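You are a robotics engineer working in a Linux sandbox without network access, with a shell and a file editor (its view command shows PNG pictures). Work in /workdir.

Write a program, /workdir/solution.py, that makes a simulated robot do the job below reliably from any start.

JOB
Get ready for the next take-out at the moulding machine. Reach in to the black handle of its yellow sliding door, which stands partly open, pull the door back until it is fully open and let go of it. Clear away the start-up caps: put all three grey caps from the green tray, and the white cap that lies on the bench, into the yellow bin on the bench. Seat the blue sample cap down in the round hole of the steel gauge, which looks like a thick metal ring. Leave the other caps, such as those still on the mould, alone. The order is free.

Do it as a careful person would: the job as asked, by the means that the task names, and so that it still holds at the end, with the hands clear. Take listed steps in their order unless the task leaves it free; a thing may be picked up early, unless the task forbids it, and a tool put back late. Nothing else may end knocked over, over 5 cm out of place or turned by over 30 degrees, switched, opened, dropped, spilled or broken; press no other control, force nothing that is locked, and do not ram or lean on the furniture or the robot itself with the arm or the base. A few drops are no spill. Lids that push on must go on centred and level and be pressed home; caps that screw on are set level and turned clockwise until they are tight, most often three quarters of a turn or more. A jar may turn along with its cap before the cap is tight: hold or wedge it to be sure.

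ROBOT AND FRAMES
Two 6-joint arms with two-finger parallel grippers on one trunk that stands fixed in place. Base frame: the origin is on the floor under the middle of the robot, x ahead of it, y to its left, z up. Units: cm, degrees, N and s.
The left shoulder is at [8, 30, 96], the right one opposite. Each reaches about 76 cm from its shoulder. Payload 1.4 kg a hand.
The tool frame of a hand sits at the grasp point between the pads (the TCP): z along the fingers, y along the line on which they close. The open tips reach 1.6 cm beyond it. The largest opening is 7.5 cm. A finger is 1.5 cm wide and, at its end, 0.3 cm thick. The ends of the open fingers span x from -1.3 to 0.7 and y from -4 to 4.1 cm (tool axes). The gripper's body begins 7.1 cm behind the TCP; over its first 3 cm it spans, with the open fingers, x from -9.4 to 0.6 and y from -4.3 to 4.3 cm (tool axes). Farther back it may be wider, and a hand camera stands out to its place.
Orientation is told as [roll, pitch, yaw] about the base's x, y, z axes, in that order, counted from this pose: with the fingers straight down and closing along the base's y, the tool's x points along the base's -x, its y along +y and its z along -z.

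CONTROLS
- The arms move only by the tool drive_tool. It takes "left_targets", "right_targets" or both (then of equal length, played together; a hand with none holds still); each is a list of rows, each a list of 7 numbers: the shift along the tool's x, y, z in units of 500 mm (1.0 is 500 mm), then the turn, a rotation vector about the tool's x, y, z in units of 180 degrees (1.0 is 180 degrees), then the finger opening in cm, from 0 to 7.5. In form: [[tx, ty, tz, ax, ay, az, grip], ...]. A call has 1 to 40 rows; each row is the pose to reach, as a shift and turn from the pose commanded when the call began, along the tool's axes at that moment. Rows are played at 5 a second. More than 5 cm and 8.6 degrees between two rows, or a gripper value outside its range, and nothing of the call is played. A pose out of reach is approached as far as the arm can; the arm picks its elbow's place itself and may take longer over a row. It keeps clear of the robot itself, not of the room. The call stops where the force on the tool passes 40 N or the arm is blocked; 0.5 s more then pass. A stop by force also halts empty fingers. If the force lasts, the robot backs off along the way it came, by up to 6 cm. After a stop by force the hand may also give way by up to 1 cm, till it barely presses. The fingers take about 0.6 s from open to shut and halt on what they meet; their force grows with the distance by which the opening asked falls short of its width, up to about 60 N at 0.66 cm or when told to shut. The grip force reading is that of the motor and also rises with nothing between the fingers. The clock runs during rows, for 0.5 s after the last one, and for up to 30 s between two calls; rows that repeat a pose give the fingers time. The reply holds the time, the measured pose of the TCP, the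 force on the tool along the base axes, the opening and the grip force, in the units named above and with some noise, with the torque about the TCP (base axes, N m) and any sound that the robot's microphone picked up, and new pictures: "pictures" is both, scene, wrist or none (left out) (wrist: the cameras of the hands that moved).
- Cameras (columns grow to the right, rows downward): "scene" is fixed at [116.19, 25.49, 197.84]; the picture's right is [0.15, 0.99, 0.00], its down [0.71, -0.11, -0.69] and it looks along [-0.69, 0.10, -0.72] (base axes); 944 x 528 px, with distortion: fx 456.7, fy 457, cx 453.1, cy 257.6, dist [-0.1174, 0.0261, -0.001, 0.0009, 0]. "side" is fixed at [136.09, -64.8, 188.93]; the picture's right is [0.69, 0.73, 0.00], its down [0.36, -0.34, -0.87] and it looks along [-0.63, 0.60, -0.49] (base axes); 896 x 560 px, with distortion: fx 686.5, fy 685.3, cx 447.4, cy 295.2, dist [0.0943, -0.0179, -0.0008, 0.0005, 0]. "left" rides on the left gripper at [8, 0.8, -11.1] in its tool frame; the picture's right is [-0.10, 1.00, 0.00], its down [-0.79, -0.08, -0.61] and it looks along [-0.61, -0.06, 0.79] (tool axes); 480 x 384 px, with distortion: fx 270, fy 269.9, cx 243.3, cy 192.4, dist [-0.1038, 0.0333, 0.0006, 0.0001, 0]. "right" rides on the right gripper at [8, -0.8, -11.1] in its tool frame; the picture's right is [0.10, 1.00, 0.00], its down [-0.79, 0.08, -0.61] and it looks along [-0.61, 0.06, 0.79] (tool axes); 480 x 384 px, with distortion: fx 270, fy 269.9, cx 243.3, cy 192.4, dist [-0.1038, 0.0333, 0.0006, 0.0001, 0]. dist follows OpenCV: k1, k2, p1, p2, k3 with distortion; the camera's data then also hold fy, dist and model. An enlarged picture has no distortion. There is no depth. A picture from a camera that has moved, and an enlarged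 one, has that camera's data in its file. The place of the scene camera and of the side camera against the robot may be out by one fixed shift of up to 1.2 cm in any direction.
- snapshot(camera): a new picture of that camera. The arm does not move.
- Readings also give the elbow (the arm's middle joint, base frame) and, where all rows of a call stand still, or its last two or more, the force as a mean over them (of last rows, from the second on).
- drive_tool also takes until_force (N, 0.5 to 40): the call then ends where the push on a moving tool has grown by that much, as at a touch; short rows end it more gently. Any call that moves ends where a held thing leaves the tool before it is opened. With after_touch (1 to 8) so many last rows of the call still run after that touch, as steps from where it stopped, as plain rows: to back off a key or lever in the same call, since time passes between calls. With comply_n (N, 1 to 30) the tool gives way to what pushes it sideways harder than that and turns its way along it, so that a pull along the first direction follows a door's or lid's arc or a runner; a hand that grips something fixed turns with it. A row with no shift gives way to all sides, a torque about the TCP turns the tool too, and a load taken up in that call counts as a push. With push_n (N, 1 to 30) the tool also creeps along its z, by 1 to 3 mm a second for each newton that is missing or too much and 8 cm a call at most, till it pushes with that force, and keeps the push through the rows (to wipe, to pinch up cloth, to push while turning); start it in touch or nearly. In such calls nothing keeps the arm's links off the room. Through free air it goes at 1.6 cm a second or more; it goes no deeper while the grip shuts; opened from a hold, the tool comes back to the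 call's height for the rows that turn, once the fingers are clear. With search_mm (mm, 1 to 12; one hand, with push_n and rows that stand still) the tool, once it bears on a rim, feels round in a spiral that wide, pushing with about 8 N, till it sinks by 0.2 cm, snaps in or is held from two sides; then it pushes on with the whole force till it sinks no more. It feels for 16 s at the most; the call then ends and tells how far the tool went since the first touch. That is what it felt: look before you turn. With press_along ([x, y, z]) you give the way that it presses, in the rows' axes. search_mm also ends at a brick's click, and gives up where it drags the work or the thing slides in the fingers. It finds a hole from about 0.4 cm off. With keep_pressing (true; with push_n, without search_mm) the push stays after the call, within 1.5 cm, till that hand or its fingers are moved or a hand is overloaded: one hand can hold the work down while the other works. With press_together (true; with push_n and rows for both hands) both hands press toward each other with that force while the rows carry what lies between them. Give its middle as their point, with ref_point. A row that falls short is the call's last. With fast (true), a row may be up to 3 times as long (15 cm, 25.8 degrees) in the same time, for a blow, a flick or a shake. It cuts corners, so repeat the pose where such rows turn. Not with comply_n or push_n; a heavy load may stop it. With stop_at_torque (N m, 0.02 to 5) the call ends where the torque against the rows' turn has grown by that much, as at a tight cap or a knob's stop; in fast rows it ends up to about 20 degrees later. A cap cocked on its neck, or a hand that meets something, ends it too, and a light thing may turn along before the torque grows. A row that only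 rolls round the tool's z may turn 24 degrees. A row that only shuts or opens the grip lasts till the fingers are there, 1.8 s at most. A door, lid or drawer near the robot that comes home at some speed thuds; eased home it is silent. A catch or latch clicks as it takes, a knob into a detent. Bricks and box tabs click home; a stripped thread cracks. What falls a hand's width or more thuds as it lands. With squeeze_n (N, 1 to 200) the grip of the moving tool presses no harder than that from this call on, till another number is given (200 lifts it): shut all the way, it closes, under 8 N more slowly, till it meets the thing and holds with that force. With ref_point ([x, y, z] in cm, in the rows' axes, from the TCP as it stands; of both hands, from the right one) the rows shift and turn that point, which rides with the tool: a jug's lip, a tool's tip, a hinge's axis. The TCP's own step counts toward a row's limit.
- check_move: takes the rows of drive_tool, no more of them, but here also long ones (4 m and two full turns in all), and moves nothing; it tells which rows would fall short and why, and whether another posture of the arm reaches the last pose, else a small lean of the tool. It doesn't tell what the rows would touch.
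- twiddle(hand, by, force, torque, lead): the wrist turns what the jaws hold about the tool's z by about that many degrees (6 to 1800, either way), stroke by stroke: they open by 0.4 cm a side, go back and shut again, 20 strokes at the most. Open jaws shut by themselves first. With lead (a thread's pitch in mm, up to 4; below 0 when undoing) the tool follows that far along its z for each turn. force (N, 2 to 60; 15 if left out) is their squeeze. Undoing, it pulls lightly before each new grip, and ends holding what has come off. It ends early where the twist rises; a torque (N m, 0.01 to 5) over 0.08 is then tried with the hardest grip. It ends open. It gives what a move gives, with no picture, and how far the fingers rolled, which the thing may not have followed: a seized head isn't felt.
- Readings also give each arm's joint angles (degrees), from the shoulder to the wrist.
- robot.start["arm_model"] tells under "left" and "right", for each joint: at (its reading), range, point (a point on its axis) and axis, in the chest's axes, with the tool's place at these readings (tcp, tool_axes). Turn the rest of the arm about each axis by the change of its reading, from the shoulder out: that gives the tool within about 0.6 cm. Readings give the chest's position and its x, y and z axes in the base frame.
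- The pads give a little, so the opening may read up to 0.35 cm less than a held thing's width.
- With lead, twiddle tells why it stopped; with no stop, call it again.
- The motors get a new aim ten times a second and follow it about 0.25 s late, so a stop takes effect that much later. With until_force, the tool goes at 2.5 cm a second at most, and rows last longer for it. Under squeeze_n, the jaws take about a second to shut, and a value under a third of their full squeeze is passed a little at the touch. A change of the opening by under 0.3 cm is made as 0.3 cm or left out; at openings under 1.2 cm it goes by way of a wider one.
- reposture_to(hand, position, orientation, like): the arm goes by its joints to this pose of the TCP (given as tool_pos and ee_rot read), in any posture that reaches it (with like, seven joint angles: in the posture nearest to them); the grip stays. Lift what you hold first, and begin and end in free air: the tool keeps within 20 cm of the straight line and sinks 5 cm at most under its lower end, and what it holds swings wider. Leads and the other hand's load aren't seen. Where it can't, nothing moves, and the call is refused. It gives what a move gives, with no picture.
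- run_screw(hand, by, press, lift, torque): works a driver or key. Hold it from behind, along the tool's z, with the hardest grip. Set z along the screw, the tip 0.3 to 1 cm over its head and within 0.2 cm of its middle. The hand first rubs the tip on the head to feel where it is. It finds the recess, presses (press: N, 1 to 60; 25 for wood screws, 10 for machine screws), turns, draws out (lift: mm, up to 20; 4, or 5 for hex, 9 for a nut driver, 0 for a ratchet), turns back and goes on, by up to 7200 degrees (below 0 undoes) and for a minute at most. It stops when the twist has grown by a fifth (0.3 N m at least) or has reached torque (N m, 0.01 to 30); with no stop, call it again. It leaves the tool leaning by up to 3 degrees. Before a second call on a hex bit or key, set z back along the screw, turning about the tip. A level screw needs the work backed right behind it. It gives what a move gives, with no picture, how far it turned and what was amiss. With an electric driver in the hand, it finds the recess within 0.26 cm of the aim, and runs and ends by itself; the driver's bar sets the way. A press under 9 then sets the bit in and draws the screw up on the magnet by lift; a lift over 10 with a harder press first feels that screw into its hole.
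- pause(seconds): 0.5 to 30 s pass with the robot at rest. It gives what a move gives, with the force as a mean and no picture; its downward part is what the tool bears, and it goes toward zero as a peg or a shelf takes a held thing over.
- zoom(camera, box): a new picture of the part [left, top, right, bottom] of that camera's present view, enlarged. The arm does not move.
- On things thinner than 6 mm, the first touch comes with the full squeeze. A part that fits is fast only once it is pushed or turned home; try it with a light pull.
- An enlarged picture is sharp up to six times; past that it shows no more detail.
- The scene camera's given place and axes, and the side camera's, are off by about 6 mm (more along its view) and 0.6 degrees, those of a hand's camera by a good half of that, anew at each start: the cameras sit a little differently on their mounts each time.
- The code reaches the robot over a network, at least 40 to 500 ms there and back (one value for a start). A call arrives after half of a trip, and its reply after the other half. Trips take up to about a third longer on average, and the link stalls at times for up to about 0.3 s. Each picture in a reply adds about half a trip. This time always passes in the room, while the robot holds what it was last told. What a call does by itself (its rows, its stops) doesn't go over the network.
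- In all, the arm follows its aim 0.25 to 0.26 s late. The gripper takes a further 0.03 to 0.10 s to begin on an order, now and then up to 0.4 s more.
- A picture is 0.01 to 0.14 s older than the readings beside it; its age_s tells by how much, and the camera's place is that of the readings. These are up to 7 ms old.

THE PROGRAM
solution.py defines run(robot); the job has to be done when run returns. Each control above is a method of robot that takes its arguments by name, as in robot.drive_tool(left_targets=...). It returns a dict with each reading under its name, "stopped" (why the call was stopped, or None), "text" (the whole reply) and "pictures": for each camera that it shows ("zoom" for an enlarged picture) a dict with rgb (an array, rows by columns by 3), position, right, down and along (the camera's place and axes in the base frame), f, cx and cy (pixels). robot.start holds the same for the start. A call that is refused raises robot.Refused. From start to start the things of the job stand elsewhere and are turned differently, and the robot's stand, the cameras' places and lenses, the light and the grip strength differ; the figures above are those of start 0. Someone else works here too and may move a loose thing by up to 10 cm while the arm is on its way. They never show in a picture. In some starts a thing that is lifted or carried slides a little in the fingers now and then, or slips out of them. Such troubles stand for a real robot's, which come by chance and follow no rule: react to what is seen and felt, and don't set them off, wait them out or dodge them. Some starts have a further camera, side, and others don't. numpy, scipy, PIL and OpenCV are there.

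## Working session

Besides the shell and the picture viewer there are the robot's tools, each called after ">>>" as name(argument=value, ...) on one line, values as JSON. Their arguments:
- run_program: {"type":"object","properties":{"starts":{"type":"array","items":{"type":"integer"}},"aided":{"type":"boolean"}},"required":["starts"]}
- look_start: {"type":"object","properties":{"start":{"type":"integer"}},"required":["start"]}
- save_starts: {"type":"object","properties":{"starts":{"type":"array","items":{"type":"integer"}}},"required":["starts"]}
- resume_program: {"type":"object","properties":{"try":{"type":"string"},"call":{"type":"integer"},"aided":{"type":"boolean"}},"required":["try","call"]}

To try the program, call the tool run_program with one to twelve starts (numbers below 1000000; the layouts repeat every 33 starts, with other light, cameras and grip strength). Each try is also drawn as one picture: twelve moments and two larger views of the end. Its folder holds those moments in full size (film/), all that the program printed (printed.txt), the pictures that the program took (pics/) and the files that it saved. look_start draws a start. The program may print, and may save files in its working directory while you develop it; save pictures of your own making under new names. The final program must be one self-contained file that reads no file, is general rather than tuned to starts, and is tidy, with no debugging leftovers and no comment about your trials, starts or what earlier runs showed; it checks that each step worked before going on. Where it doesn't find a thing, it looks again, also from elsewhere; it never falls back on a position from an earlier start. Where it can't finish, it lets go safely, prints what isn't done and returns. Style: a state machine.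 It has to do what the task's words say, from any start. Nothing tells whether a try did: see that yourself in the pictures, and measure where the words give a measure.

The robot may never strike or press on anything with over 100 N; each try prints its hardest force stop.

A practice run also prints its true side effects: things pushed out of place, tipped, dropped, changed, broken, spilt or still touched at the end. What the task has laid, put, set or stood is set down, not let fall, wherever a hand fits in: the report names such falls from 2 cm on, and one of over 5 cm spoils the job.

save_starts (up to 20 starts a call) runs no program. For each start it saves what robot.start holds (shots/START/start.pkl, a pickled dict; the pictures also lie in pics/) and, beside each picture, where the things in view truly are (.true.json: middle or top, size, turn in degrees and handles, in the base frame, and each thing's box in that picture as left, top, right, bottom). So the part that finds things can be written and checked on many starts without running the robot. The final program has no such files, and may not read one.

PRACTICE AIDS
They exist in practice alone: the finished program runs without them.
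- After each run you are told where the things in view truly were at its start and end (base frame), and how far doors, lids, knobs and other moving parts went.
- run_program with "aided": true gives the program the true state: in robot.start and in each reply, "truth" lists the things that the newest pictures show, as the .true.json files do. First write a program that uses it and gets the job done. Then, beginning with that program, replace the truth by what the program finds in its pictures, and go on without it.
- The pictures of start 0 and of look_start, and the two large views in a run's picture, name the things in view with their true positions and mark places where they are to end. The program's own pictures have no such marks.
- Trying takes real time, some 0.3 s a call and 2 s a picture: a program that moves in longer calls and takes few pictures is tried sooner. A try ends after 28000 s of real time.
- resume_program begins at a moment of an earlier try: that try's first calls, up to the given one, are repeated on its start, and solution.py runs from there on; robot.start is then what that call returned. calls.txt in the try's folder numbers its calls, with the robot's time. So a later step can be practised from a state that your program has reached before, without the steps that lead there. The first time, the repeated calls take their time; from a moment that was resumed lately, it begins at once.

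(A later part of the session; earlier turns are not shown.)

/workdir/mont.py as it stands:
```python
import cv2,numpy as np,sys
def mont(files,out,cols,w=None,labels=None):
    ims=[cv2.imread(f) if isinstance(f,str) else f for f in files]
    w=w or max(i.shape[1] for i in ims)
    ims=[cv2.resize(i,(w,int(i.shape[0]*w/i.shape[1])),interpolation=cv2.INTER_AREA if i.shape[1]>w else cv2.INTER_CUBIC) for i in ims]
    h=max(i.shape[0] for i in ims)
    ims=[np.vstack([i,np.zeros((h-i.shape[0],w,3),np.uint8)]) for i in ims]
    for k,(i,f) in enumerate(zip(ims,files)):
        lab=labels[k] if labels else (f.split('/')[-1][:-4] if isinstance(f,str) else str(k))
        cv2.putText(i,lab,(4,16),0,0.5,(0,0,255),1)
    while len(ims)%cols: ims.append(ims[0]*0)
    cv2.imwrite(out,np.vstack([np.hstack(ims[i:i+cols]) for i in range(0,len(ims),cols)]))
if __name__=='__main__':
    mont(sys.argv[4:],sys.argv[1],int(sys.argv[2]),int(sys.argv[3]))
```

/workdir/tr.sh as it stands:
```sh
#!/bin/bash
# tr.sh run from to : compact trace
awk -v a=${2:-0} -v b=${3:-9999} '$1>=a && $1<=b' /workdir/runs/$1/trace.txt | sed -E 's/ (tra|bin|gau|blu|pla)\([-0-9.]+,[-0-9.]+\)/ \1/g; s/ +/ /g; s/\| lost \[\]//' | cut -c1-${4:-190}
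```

>>> run_program(starts=[1,9,19,22,25,28,29,2,4,12], aided=true)

```text
start 1: the program ran to its end; ended at 397 s after 157 calls; force stops 0; side effects: none; picture: runs/018_start1/film.png
truly, at the start (base frame, cm): yellow safety door middle [6.4, 55.6, 151.0], slid to 50.0 (shut 0.0, open 82.0); ribbed cap middle [47.0, 25.6, 75.7], turned 0.0 degrees; yellow regrind bin middle [60.9, -8.5, 79.0], turned 60.0 degrees; ribbed cap middle [53.5, 25.9, 75.7], turned 40.0 degrees; ribbed cap middle [47.2, 19.1, 75.7], turned 80.0 degrees; ribbed cap middle [49.9, 35.5, 75.3], turned 180.0 degrees; bore of the cup gauge top [59.0, 39.1, 74.4], turned 0.0 degrees; ribbed cap middle [38.5, -11.9, 75.3], turned -171.0 degrees; green cap tray middle [57.0, 20.1, 75.7], turned 0.0 degrees; cup gauge middle [59.0, 39.1, 75.0], turned 0.0 degrees; left bench drawer middle [65.0, -6.7, 61.6], slid to 0.0 (shut 0.0, open 36.0)
truly, at the end (base frame, cm): yellow safety door middle [-25.6, 55.6, 151.0], slid to 82.0 (shut 0.0, open 82.0); ribbed cap middle [60.7, -12.2, 75.7], turned 4.0 degrees; yellow regrind bin middle [60.9, -8.5, 79.0], turned 60.0 degrees; ribbed cap middle [63.1, -3.0, 75.7], turned 9.0 degrees; ribbed cap middle [54.8, -10.1, 75.7], turned 100.0 degrees; ribbed cap middle [59.0, 39.1, 75.8], turned 141.0 degrees; bore of the cup gauge top [59.0, 39.1, 74.4], turned 0.0 degrees; ribbed cap middle [58.9, -5.5, 77.1], turned 124.0 degrees
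truly, parts that move: yellow safety door slides from 0 (shut) to 820 (open) mm: 500 at the start, 500 to 820 on the way, 820 at the end; left bench drawer slides from 0 (shut) to 360 (open) mm: 0 at the start, 0 to 0 on the way, 0 at the end; mould cleaner spray button slides from 0 (shut) to 3 (open) mm: -0 at the start, -0 to -0 on the way, -0 at the end
Setback in inspect: no clear way
Setback in inspect: no clear way
Setback in inspect: no clear way

start 9: the program ran to its end; ended at 685 s after 294 calls; force stops 0; side effects: none; picture: runs/018_start9/film.png
truly, at the start (base frame, cm): yellow safety door middle [26.4, 45.6, 151.0], slid to 50.0 (shut 0.0, open 82.0); ribbed cap middle [60.2, 12.5, 75.7], turned 0.0 degrees; yellow regrind bin middle [76.3, -20.8, 79.0], turned -55.0 degrees; ribbed cap middle [66.7, 12.8, 75.7], turned 40.0 degrees; ribbed cap middle [60.4, 6.0, 75.7], turned 80.0 degrees; ribbed cap middle [54.7, 36.2, 75.3], turned 42.0 degrees; bore of the cup gauge top [72.2, 26.0, 74.4], turned 0.0 degrees; ribbed cap middle [57.4, -22.6, 75.3], turned 160.0 degrees; cup gauge middle [72.2, 26.0, 75.0], turned 0.0 degrees; green cap tray middle [70.2, 7.0, 75.7], turned 0.0 degrees
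truly, at the end (base frame, cm): yellow safety door middle [26.4, 45.6, 151.0], slid to 49.97 (shut 0.0, open 82.0); ribbed cap middle [74.8, -15.2, 75.7], turned -7.0 degrees; yellow regrind bin middle [76.1, -20.8, 79.0], turned -55.0 degrees; ribbed cap middle [79.4, -17.3, 78.3], turned -90.0 degrees; ribbed cap middle [77.6, -20.3, 75.7], turned 92.0 degrees; ribbed cap middle [72.3, 26.0, 75.8], turned -31.0 degrees; bore of the cup gauge top [72.2, 26.0, 74.4], turned 0.0 degrees; ribbed cap middle [70.2, -20.3, 75.7], turned -156.0 degrees
truly, parts that move: yellow safety door slides from 0 (shut) to 820 (open) mm: 500 at the start, 499.7 to 500 on the way, 499.7 at the end; left bench drawer slides from 0 (shut) to 360 (open) mm: 0 at the start, 0 to 0 on the way, 0 at the end
Setback in deliver: the hand does not get down into the bin
Setback in deliver: the hand does not get down into the bin
Setback in deliver: the hand does not get down into the bin
Setback in deliver: the hand does not get down into the bin
Setback in deliver: the hand does not get down into the bin
Setback in insert_sample: the cap does not go into the hole
Setback in grip_handle: the fingers have missed the handle
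Setback in grip_handle: the fingers have missed the handle
Setback in grip_handle: the fingers have missed the handle
Setback in grip_handle: the fingers have missed the handle
Setback in grip_handle: the fingers have missed the handle
Setback in grip_handle: the fingers have missed the handle
Setback in grip_handle: the fingers have missed the handle
Setback in grip_handle: the fingers have missed the handle
Setback in grip_handle: the fingers have missed the handle
Setback in grip_handle: the fingers have missed the handle
Setback in grip_handle: the fingers have missed the handle
Setback in grip_handle: the fingers have missed the handle
Not done: pull the door fully open

start 19: the program ran to its end; ended at 347 s after 150 calls; force stops 0; side effects: none; picture: runs/018_start19/film.png
truly, at the start (base frame, cm): yellow safety door middle [1.4, 70.6, 151.0], slid to 50.0 (shut 0.0, open 82.0); ribbed cap middle [36.7, 37.5, 75.7], turned 0.0 degrees; yellow regrind bin middle [64.3, 3.2, 79.0], turned -132.0 degrees; ribbed cap middle [43.2, 37.8, 75.7], turned 40.0 degrees; ribbed cap middle [36.9, 31.0, 75.7], turned 80.0 degrees; ribbed cap middle [34.5, 54.1, 75.3], turned 24.0 degrees; bore of the cup gauge top [48.7, 51.0, 74.4], turned 0.0 degrees; ribbed cap middle [40.9, 9.8, 75.3], turned -29.0 degrees; green cap tray middle [46.7, 32.0, 75.7], turned 0.0 degrees; cup gauge middle [48.7, 51.0, 75.0], turned 0.0 degrees; left bench drawer middle [60.0, 8.3, 61.6], slid to 0.0 (shut 0.0, open 36.0)
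truly, at the end (base frame, cm): yellow safety door middle [-30.6, 70.6, 151.0], slid to 82.0 (shut 0.0, open 82.0); ribbed cap middle [61.4, 3.8, 75.7], turned 36.0 degrees; yellow regrind bin middle [64.3, 3.2, 79.0], turned -132.0 degrees; ribbed cap middle [66.8, 8.3, 75.7], turned -15.0 degrees; ribbed cap middle [60.1, -1.9, 75.7], turned 124.0 degrees; ribbed cap middle [48.7, 51.0, 75.8], turned 18.0 degrees; bore of the cup gauge top [48.7, 51.0, 74.4], turned 0.0 degrees; ribbed cap middle [66.9, 0.1, 75.7], turned 59.0 degrees; green cap tray middle [46.7, 32.0, 75.7], turned 0.0 degrees
truly, parts that move: yellow safety door slides from 0 (shut) to 820 (open) mm: 500 at the start, 500 to 820 on the way, 820 at the end; left bench drawer slides from 0 (shut) to 360 (open) mm: 0 at the start, 0 to 0 on the way, 0 at the end; bench scale tare button slides from 0 (shut) to 2 (open) mm: -0 at the start, -0 to -0 on the way, -0 at the end

start 22: the program ran to its end; ended at 457 s after 205 calls; force stops 0; side effects: ribbed cap was let fall 4 cm into its place; picture: runs/018_start22/film.png
truly, at the start (base frame, cm): yellow safety door middle [1.4, 70.6, 151.0], slid to 50.0 (shut 0.0, open 82.0); ribbed cap middle [47.4, 37.5, 75.7], turned 0.0 degrees; yellow regrind bin middle [75.8, 6.1, 79.0], turned 152.0 degrees; ribbed cap middle [53.9, 37.8, 75.7], turned 40.0 degrees; ribbed cap middle [47.6, 31.0, 75.7], turned 80.0 degrees; ribbed cap middle [46.8, 61.3, 75.3], turned 162.0 degrees; bore of the cup gauge top [59.4, 51.0, 74.4], turned 0.0 degrees; ribbed cap middle [41.3, -0.7, 75.3], turned 113.0 degrees; green cap tray middle [57.4, 32.0, 75.7], turned 0.0 degrees; cup gauge middle [59.4, 51.0, 75.0], turned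 0.0 degrees; left bench drawer middle [60.0, 8.3, 61.6], slid to 0.0 (shut 0.0, open 36.0)
truly, at the end (base frame, cm): yellow safety door middle [-30.6, 70.6, 151.0], slid to 82.0 (shut 0.0, open 82.0); ribbed cap middle [76.1, 2.2, 78.3], turned 46.0 degrees; yellow regrind bin middle [75.8, 6.1, 79.0], turned 153.0 degrees; ribbed cap middle [78.3, 4.5, 75.7], turned 92.0 degrees; ribbed cap middle [72.7, 3.6, 75.7], turned 99.0 degrees; ribbed cap middle [59.4, 51.0, 75.8], turned 83.0 degrees; bore of the cup gauge top [59.4, 51.0, 74.4], turned 0.0 degrees; ribbed cap middle [72.7, 9.5, 76.8], turned 61.0 degrees
truly, parts that move: yellow safety door slides from 0 (shut) to 820 (open) mm: 500 at the start, 500 to 820 on the way, 820 at the end; left bench drawer slides from 0 (shut) to 360 (open) mm: 0 at the start, 0 to 0 on the way, 0 at the end; mould cleaner spray button slides from 0 (shut) to 3 (open) mm: -0 at the start, -0 to -0 on the way, -0 at the end; bench scale tare button slides from 0 (shut) to 2 (open) mm: -0 at the start, -0 to -0 on the way, -0 at the end
Setback in deliver: the hand does not get down into the bin
Setback in deliver: the hand does not get down into the bin
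Setback in check_sample: the cap is not seated
Setback in free_sample: no grasp for the cap
Setback in free_sample: no grasp for the cap
Setback in free_sample: no grasp for the cap
Setback in free_sample: no grasp for the cap
Setback in free_sample: no grasp for the cap
Setback in free_sample: no grasp for the cap
Setback in free_sample: no grasp for the cap
Setback in free_sample: no grasp for the cap
Setback in free_sample: no grasp for the cap
Setback in free_sample: no grasp for the cap
Setback in free_sample: no grasp for the cap
Not done: seat the blue cap in the gauge

start 25: the program ran to its end; ended at 482 s after 222 calls; force stops 0; side effects: none; picture: runs/018_start25/film.png
truly, at the start (base frame, cm): yellow safety door middle [26.4, 45.6, 151.0], slid to 50.0 (shut 0.0, open 82.0); ribbed cap middle [56.4, 12.5, 75.7], turned 0.0 degrees; yellow regrind bin middle [74.9, -23.4, 79.0], turned 8.0 degrees; ribbed cap middle [62.9, 12.8, 75.7], turned 40.0 degrees; ribbed cap middle [56.6, 6.0, 75.7], turned 80.0 degrees; ribbed cap middle [64.7, 35.7, 75.3], turned -86.0 degrees; bore of the cup gauge top [68.4, 26.0, 74.4], turned 0.0 degrees; ribbed cap middle [57.7, -17.7, 75.3], turned 162.0 degrees; cup gauge middle [68.4, 26.0, 75.0], turned 0.0 degrees; green cap tray middle [66.4, 7.0, 75.7], turned 0.0 degrees
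truly, at the end (base frame, cm): yellow safety door middle [-5.6, 45.6, 151.0], slid to 82.0 (shut 0.0, open 82.0); ribbed cap middle [71.1, -19.9, 75.7], turned -29.0 degrees; yellow regrind bin middle [74.9, -23.4, 79.0], turned 8.0 degrees; ribbed cap middle [79.6, -18.0, 75.7], turned -135.0 degrees; ribbed cap middle [76.1, -26.5, 75.7], turned 120.0 degrees; ribbed cap middle [68.7, 26.1, 75.8], turned -178.0 degrees; bore of the cup gauge top [68.7, 26.1, 74.4], turned -1.0 degrees; ribbed cap middle [73.3, -24.9, 78.2], turned -148.0 degrees
truly, parts that move: yellow safety door slides from 0 (shut) to 820 (open) mm: 500 at the start, 500 to 820 on the way, 820 at the end; left bench drawer slides from 0 (shut) to 360 (open) mm: 0 at the start, 0 to 0 on the way, 0 at the end
Setback in insert_sample: the cap does not go into the hole
Setback in insert_sample: the cap does not go into the hole
Setback in insert_sample: the cap does not go into the hole
Setback in grip_handle: the fingers have missed the handle

start 28: the program ran to its end; ended at 646 s after 230 calls; force stops 0; side effects: none; picture: runs/018_start28/film.png
truly, at the start (base frame, cm): yellow safety door middle [21.4, 60.6, 151.0], slid to 50.0 (shut 0.0, open 82.0); ribbed cap middle [51.5, 27.5, 75.7], turned 0.0 degrees; yellow regrind bin middle [64.8, -5.4, 79.0], turned 3.0 degrees; ribbed cap middle [58.0, 27.8, 75.7], turned 40.0 degrees; ribbed cap middle [51.7, 21.0, 75.7], turned 80.0 degrees; ribbed cap middle [49.2, 45.6, 75.3], turned 13.0 degrees; bore of the cup gauge top [63.5, 41.0, 74.4], turned 0.0 degrees; ribbed cap middle [47.8, 4.2, 75.3], turned 66.0 degrees; green cap tray middle [61.5, 22.0, 75.7], turned 0.0 degrees; cup gauge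 middle [63.5, 41.0, 75.0], turned 0.0 degrees
truly, at the end (base frame, cm): yellow safety door middle [-10.6, 60.6, 151.0], slid to 82.0 (shut 0.0, open 82.0); ribbed cap middle [66.3, -1.9, 75.7], turned -58.0 degrees; yellow regrind bin middle [64.8, -5.4, 79.0], turned 3.0 degrees; ribbed cap middle [61.0, -3.8, 75.7], turned 48.0 degrees; ribbed cap middle [67.6, -7.4, 75.7], turned 121.0 degrees; ribbed cap middle [63.5, 41.0, 75.8], turned 12.0 degrees; bore of the cup gauge top [63.5, 41.0, 74.4], turned 0.0 degrees; ribbed cap middle [60.1, -8.8, 77.1], turned 13.0 degrees
truly, parts that move: yellow safety door slides from 0 (shut) to 820 (open) mm: 500 at the start, 500 to 820 on the way, 820 at the end; left bench drawer slides from 0 (shut) to 360 (open) mm: 0 at the start, 0 to 0 on the way, 0 at the end
Setback in pick_start_up_cap: the cap is no longer at its place
Setback in pick_start_up_cap: the cap is no longer at its place
Setback in pick_start_up_cap: the cap is no longer at its place
Setback in pick_start_up_cap: the cap is no longer at its place
Setback in pick_start_up_cap: the cap is no longer at its place
Setback in pick_start_up_cap: the cap is no longer at its place
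Setback in pick_start_up_cap: the cap is no longer at its place
Setback in pick_start_up_cap: the cap is no longer at its place
Setback in pick_start_up_cap: the cap is no longer at its place
Setback in pick_start_up_cap: the cap is no longer at its place
Setback in pick_start_up_cap: the cap is no longer at its place
Setback in pick_start_up_cap: the cap is no longer at its place
Not done: put the three grey caps and the white cap into the bin

start 29: the program ran to its end; ended at 838 s after 381 calls; force stops 0; side effects: ribbed cap was let fall 2 cm into its place; picture: runs/018_start29/film.png
truly, at the start (base frame, cm): yellow safety door middle [21.4, 60.6, 151.0], slid to 50.0 (shut 0.0, open 82.0); ribbed cap middle [62.0, 20.4, 75.7], turned 0.0 degrees; yellow regrind bin middle [73.6, -7.1, 79.0], turned -4.0 degrees; ribbed cap middle [68.5, 20.7, 75.7], turned 40.0 degrees; ribbed cap middle [62.2, 13.9, 75.7], turned 80.0 degrees; ribbed cap middle [61.5, 47.4, 75.3], turned -45.0 degrees; bore of the cup gauge top [74.0, 33.9, 74.4], turned 0.0 degrees; ribbed cap middle [50.0, -13.9, 75.3], turned 0.0 degrees; cup gauge middle [74.0, 33.9, 75.0], turned 0.0 degrees; green cap tray middle [72.0, 14.9, 75.7], turned 0.0 degrees
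truly, at the end (base frame, cm): yellow safety door middle [-10.6, 60.6, 151.0], slid to 82.0 (shut 0.0, open 82.0); ribbed cap middle [75.1, -10.9, 75.7], turned 10.0 degrees; yellow regrind bin middle [73.6, -7.1, 79.0], turned -4.0 degrees; ribbed cap middle [71.4, -10.0, 78.3], turned 33.0 degrees; ribbed cap middle [71.5, -5.3, 75.7], turned 21.0 degrees; ribbed cap middle [62.7, 20.0, 75.7], turned -142.0 degrees; bore of the cup gauge top [75.0, 33.8, 74.4], turned 1.0 degrees; ribbed cap middle [68.3, -11.1, 75.7], turned -32.0 degrees
truly, parts that move: yellow safety door slides from 0 (shut) to 820 (open) mm: 500 at the start, 500 to 820 on the way, 820 at the end; left bench drawer slides from 0 (shut) to 360 (open) mm: 0 at the start, 0 to 0 on the way, 0 at the end; mould cleaner spray button slides from 0 (shut) to 3 (open) mm: -0 at the start, -0 to -0 on the way, -0 at the end
Setback in pick_start_up_cap: no grasp for the cap where it is now
Setback in pick_start_up_cap: no grasp for the cap
Setback in insert_sample: the cap does not go into the hole
Setback in insert_sample: the cap does not go into the hole
Setback in insert_sample: the cap does not go into the hole
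Setback in insert_sample: the cap does not go into the hole
Setback in insert_sample: the cap does not go into the hole
Setback in insert_sample: the cap does not go into the hole
Setback in insert_sample: the cap does not go into the hole
Setback in insert_sample: the cap does not go into the hole
Setback in insert_sample: the cap does not go into the hole
Setback in insert_sample: the cap does not go into the hole
Setback in insert_sample: the cap does not go into the hole
Setback in insert_sample: the cap does not go into the hole
Not done: seat the blue cap in the gauge

start 2: the program ran to its end; ended at 388 s after 153 calls; force stops 0; side effects: ribbed cap was let fall 2 cm into its place; picture: runs/018_start2/film.png
truly, at the start (base frame, cm): yellow safety door middle [6.4, 55.6, 151.0], slid to 50.0 (shut 0.0, open 82.0); ribbed cap middle [47.0, 17.7, 75.7], turned 0.0 degrees; yellow regrind bin middle [73.5, -14.5, 79.0], turned 171.0 degrees; ribbed cap middle [53.5, 18.0, 75.7], turned 40.0 degrees; ribbed cap middle [47.2, 11.2, 75.7], turned 80.0 degrees; ribbed cap middle [41.7, 30.4, 75.3], turned 23.0 degrees; bore of the cup gauge top [59.0, 31.2, 74.4], turned 0.0 degrees; ribbed cap middle [34.7, -4.9, 75.3], turned -166.0 degrees; cup gauge middle [59.0, 31.2, 75.0], turned 0.0 degrees; green cap tray middle [57.0, 12.2, 75.7], turned 0.0 degrees; left bench drawer middle [65.0, -6.7, 61.6], slid to 0.0 (shut 0.0, open 36.0)
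truly, at the end (base frame, cm): yellow safety door middle [-25.6, 55.6, 151.0], slid to 82.0 (shut 0.0, open 82.0); ribbed cap middle [71.7, -12.3, 78.6], turned -34.0 degrees; yellow regrind bin middle [73.5, -14.5, 79.0], turned 171.0 degrees; ribbed cap middle [74.2, -17.8, 75.7], turned 117.0 degrees; ribbed cap middle [71.7, -12.4, 75.7], turned 39.0 degrees; ribbed cap middle [59.0, 31.2, 75.8], turned 34.0 degrees; bore of the cup gauge top [59.0, 31.2, 74.4], turned 0.0 degrees; ribbed cap middle [67.8, -18.2, 75.7], turned 106.0 degrees
truly, parts that move: yellow safety door slides from 0 (shut) to 820 (open) mm: 500 at the start, 500 to 820 on the way, 820 at the end; left bench drawer slides from 0 (shut) to 360 (open) mm: 0 at the start, 0 to 0 on the way, 0 at the end; bench scale tare button slides from 0 (shut) to 2 (open) mm: -0 at the start, -0 to -0 on the way, -0 at the end; mould cleaner spray button slides from 0 (shut) to 3 (open) mm: -0 at the start, -0 to -0 on the way, -0 at the end

start 4: the program ran to its end; ended at 351 s after 155 calls; force stops 0; side effects: none; picture: runs/018_start4/film.png
truly, at the start (base frame, cm): yellow safety door middle [1.4, 70.6, 151.0], slid to 50.0 (shut 0.0, open 82.0); ribbed cap middle [45.8, 37.5, 75.7], turned 0.0 degrees; yellow regrind bin middle [65.8, 3.2, 79.0], turned -139.0 degrees; ribbed cap middle [52.3, 37.8, 75.7], turned 40.0 degrees; ribbed cap middle [46.0, 31.0, 75.7], turned 80.0 degrees; ribbed cap middle [33.0, 47.3, 75.3], turned 107.0 degrees; bore of the cup gauge top [57.8, 51.0, 74.4], turned 0.0 degrees; ribbed cap middle [42.2, 16.2, 75.3], turned -46.0 degrees; green cap tray middle [55.8, 32.0, 75.7], turned 0.0 degrees; cup gauge middle [57.8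, 51.0, 75.0], turned 0.0 degrees; left bench drawer middle [60.0, 8.3, 61.6], slid to 0.0 (shut 0.0, open 36.0)
truly, at the end (base frame, cm): yellow safety door middle [-30.6, 70.6, 151.0], slid to 82.0 (shut 0.0, open 82.0); ribbed cap middle [67.0, 0.0, 75.7], turned 32.0 degrees; yellow regrind bin middle [65.8, 3.2, 79.0], turned -139.0 degrees; ribbed cap middle [61.3, -0.3, 75.7], turned 55.0 degrees; ribbed cap middle [66.9, 6.2, 75.7], turned 97.0 degrees; ribbed cap middle [57.8, 51.0, 75.8], turned 85.0 degrees; bore of the cup gauge top [57.8, 51.0, 74.4], turned 0.0 degrees; ribbed cap middle [60.8, 4.8, 77.0], turned -46.0 degrees
truly, parts that move: yellow safety door slides from 0 (shut) to 820 (open) mm: 500 at the start, 500 to 820 on the way, 820 at the end; left bench drawer slides from 0 (shut) to 360 (open) mm: 0 at the start, 0 to 0 on the way, 0 at the end; bench scale tare button slides from 0 (shut) to 2 (open) mm: -0 at the start, -0 to -0 on the way, -0 at the end; mould cleaner spray button slides from 0 (shut) to 3 (open) mm: -0 at the start, -0 to -0 on the way, -0 at the end

start 12: the program ran to its end; ended at 396 s after 186 calls; force stops 0; side effects: none; picture: runs/018_start12/film.png
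truly, at the start (base frame, cm): yellow safety door middle [6.4, 70.6, 151.0], slid to 50.0 (shut 0.0, open 82.0); ribbed cap middle [51.8, 37.5, 75.7], turned 0.0 degrees; yellow regrind bin middle [67.5, 0.8, 79.0], turned 171.0 degrees; ribbed cap middle [58.3, 37.8, 75.7], turned 40.0 degrees; ribbed cap middle [52.0, 31.0, 75.7], turned 80.0 degrees; ribbed cap middle [39.6, 43.7, 75.3], turned 71.0 degrees; bore of the cup gauge top [63.8, 51.0, 74.4], turned 0.0 degrees; ribbed cap middle [37.8, 2.8, 75.3], turned 14.0 degrees; green cap tray middle [61.8, 32.0, 75.7], turned 0.0 degrees; cup gauge middle [63.8, 51.0, 75.0], turned 0.0 degrees; left bench drawer middle [65.0, 8.3, 61.6], slid to 0.0 (shut 0.0, open 36.0)
truly, at the end (base frame, cm): yellow safety door middle [-25.6, 70.6, 151.0], slid to 82.0 (shut 0.0, open 82.0); ribbed cap middle [71.6, 5.0, 75.7], turned -14.0 degrees; yellow regrind bin middle [67.5, 0.8, 79.0], turned 171.0 degrees; ribbed cap middle [64.4, 3.5, 75.7], turned 21.0 degrees; ribbed cap middle [66.8, -3.9, 75.7], turned 123.0 degrees; ribbed cap middle [63.8, 51.0, 75.8], turned 63.0 degrees; bore of the cup gauge top [63.8, 51.0, 74.4], turned 0.0 degrees; ribbed cap middle [60.4, -2.4, 75.7], turned 70.0 degrees
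truly, parts that move: yellow safety door slides from 0 (shut) to 820 (open) mm: 500 at the start, 500 to 820 on the way, 820 at the end; left bench drawer slides from 0 (shut) to 360 (open) mm: 0 at the start, 0 to 0 on the way, 0 at the end; mould cleaner spray button slides from 0 (shut) to 3 (open) mm: -0 at the start, -0 to -0 on the way, -0 at the end
Setback in check_sample: the cap is not seated
Setback in free_sample: no grasp for the cap
Setback in free_sample: no grasp for the cap
Setback in free_sample: no grasp for the cap
Setback in free_sample: no grasp for the cap
Setback in free_sample: no grasp for the cap
Setback in free_sample: no grasp for the cap
Setback in free_sample: no grasp for the cap
Setback in free_sample: no grasp for the cap
Setback in free_sample: no grasp for the cap
Setback in free_sample: no grasp for the cap
Setback in free_sample: no grasp for the cap
Not done: seat the blue cap in the gauge
```

```bash
cd /workdir; echo 12; ./tr.sh 018_start12 92 118 170 | grep -v "^.* look" | head -24;  echo 22; ./tr.sh 018_start22 108 132 170 | grep -v "^.* look"| head -16; echo 28;  ./tr.sh 018_start28 0 90 150 | grep -n -m3 -B8 SETBACK; echo 1; tail -12 runs/018_start1/trace.txt | cut -c1-150
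```

```text
12
 92 268 blue-gauge [-1.07 -0.01 0.63] tilt 10.5 true [0. 0. 0.1] 0 gauge [63.8, 51.0, 75.0] F [8.3 2.8 0.1]
 92 268 SETBACK the cap is not seated [60.52 50.26 83.88] gap 7.22
 92 268 recover left
 94 273 pick_sample left
 96 275 blue-gauge [-0.65 -0.28 0.6 ] tilt 10.7 true [0. 0. 0.1] 0 gauge [63.8, 51.0, 75.0] F [-4.2 -1.1 -2.3]
 96 275 recover left
 97 278 pick_sample left
 99 279 blue-gauge [-0.66 -0.32 0.59] tilt 10.7 true [0. 0. 0.1] 0 gauge [63.8, 51.0, 75.0] F [-8. -1.3 0. ]
 99 279 recover left
100 282 pick_sample left
102 283 blue-gauge [-0.65 -0.29 0.59] tilt 10.6 true [0. 0. 0.1] 0 gauge [63.8, 51.0, 75.0] F [-0.4 -0.2 0.4]
102 283 recover left
103 286 pick_sample left
105 287 blue-gauge [-0.64 -0.26 0.58] tilt 10.5 true [0. 0. 0.1] 0 gauge [63.8, 51.0, 75.0] F [-0.9 0.7 -0.6]
105 287 recover left
106 290 pick_sample left
108 291 blue-gauge [-0.63 -0.26 0.58] tilt 10.5 true [0. 0. 0.1] 0 gauge [63.8, 51.0, 75.0] F [-4.8 -0.7 -2.6]
108 291 recover left
109 293 pick_sample left
111 295 blue-gauge [-0.82 -0.41 0.57] tilt 10.7 true [0. 0. 0.1] 0 gauge [63.8, 51.0, 75.0] F [-5.3 -1.2 -0.5]
111 295 recover left
112 297 pick_sample left
114 299 blue-gauge [-0.72 -0.27 0.58] tilt 10.7 true [0. 0. 0.1] 0 gauge [63.8, 51.0, 75.0] F [ 4.6 1.1 -0.4]
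114 299 recover left
22
109 318 blue-gauge [-0.46 -0.45 0.43] tilt 6.6 true [0. 0. 0.1] 0 gauge [59.4, 51.0, 75.0] F [-6.3 -0.7 0.2]
111 323 blue-gauge [-0.87 0.09 0.52] tilt 10.1 true [0. 0. 0.1] 0 gauge [59.4, 51.0, 75.0] F [2.9 1.5 0.2]
111 323 SETBACK the cap is not seated [57.79 50.71 83.96] gap 7.24
111 323 recover left
113 327 pick_sample left
115 330 blue-gauge [-0.5 -0.18 0.49] tilt 10.1 true [0. 0. 0.1] 0 gauge [59.4, 51.0, 75.0] F [ 3. 2.4 -0.5]
115 330 recover left
116 333 pick_sample left
118 334 blue-gauge [-0.48 -0.19 0.49] tilt 10.0 true [0. 0. 0.1] 0 gauge [59.4, 51.0, 75.0] F [-8.7 -2.4 -2. ]
118 334 recover left
119 337 pick_sample left
121 338 blue-gauge [-0.47 -0.19 0.49] tilt 9.9 true [0. 0. 0.1] 0 gauge [59.4, 51.0, 75.0] F [-3.2 -1.2 -1. ]
121 338 recover left
122 340 pick_sample left
124 342 blue-gauge [-0.47 -0.17 0.49] tilt 9.8 true [0. 0. 0.1] 0 gauge [59.4, 51.0, 75.0] F [-13.1 -4.9 -3.6]
124 342 recover left
28
1
 98   310 grip_handle left
104   326 pull_door left
154   392 inspect left
154   392 SETBACK no clear way [ 18.07  46.07 122.65] gap 5.99
154   392 recover left
155   394 inspect left
155   394 SETBACK no clear way [ 18.12  46.17 122.68] gap 5.99
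155   394 recover left
156   395 inspect left
156   395 SETBACK no clear way [ 18.13  46.17 122.67] gap 5.99
156   395 recover left
157   396 end, real 777 s cpu 102
```

```bash
cd /workdir && ./tr.sh 018_start12 80 92 170; ls runs/018_start12/ov | tr '\n' ' ' | cut -c1-400; cd runs; python3 ../mont.py /tmp/a.png 2 640 018_start12/ov/0{86,88,90,92}.jpg
```

```text
 82 254 look tra gau*(64.1,51.1)err(0.28,0.13)  inbin 2 held True [ 0.7 -0.01 1.8 ] tilt 1
 82 254 blue-gauge [ 0.03 -0.01 0.38] tilt 0.6 true [0. 0. 0.4] 1 gauge [63.8, 51.0, 75.0] F [-2.7 -1. 0.7]
 82 254 release left [63.71 51.02 77.95] [12, 34, 0] gap 5.62 cap z 76.07 tilt 1
 85 259 check_sample left
 86 259 look tra gau*(64.1,51.1)err(0.34,0.13) blu  inbin 2
 86 259 blue-gauge [-0.96 -0.16 0.5 ] tilt 9.5 true [0. 0. 0.1] 0 gauge [63.8, 51.0, 75.0] F [-0.5 0. -1.4]
 88 262 look tra gau*(64.1,51.0)err(0.28,0.00) blu  inbin 2
 88 262 blue-gauge [-0.96 -0.27 0.62] tilt 10.9 true [0. 0. 0.1] 0 gauge [63.8, 51.0, 75.0] F [-0.3 0.4 -0.1]
 90 264 look tra gau*(64.2,51.0)err(0.41,0.03) blu  inbin 2
 90 264 blue-gauge [-0.92 -0.74 0.61] tilt 10.6 true [0. 0. 0.1] 0 gauge [63.8, 51.0, 75.0] F [-9.3 -1.9 -0.4]
 92 268 look tra gau*(64.0,51.2)err(0.22,0.17) blu  inbin 2
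 92 268 blue-gauge [-1.07 -0.01 0.63] tilt 10.5 true [0. 0. 0.1] 0 gauge [63.8, 51.0, 75.0] F [8.3 2.8 0.1]
 92 268 SETBACK the cap is not seated [60.52 50.26 83.88] gap 7.22
 92 268 recover left
000_0.jpg 000_1.jpg 000_2.jpg 000_3.jpg 007.jpg 009.jpg 015.jpg 017.jpg 021.jpg 023.jpg 025.jpg 030.jpg 032.jpg 036.jpg 038.jpg 040.jpg 045.jpg 047.jpg 051.jpg 053.jpg 055.jpg 060.jpg 062.jpg 066.jpg 068.jpg 070.jpg 075.jpg 077.jpg 079.jpg 082.jpg 086.jpg 088.jpg 090.jpg 092.jpg 096.jpg 099.jpg 102.jpg 105.jpg 108.jpg 111.jpg 114.jpg 117.jpg 120.jpg 123.jpg 126.jpg 185.jpg 186.jpg 
```

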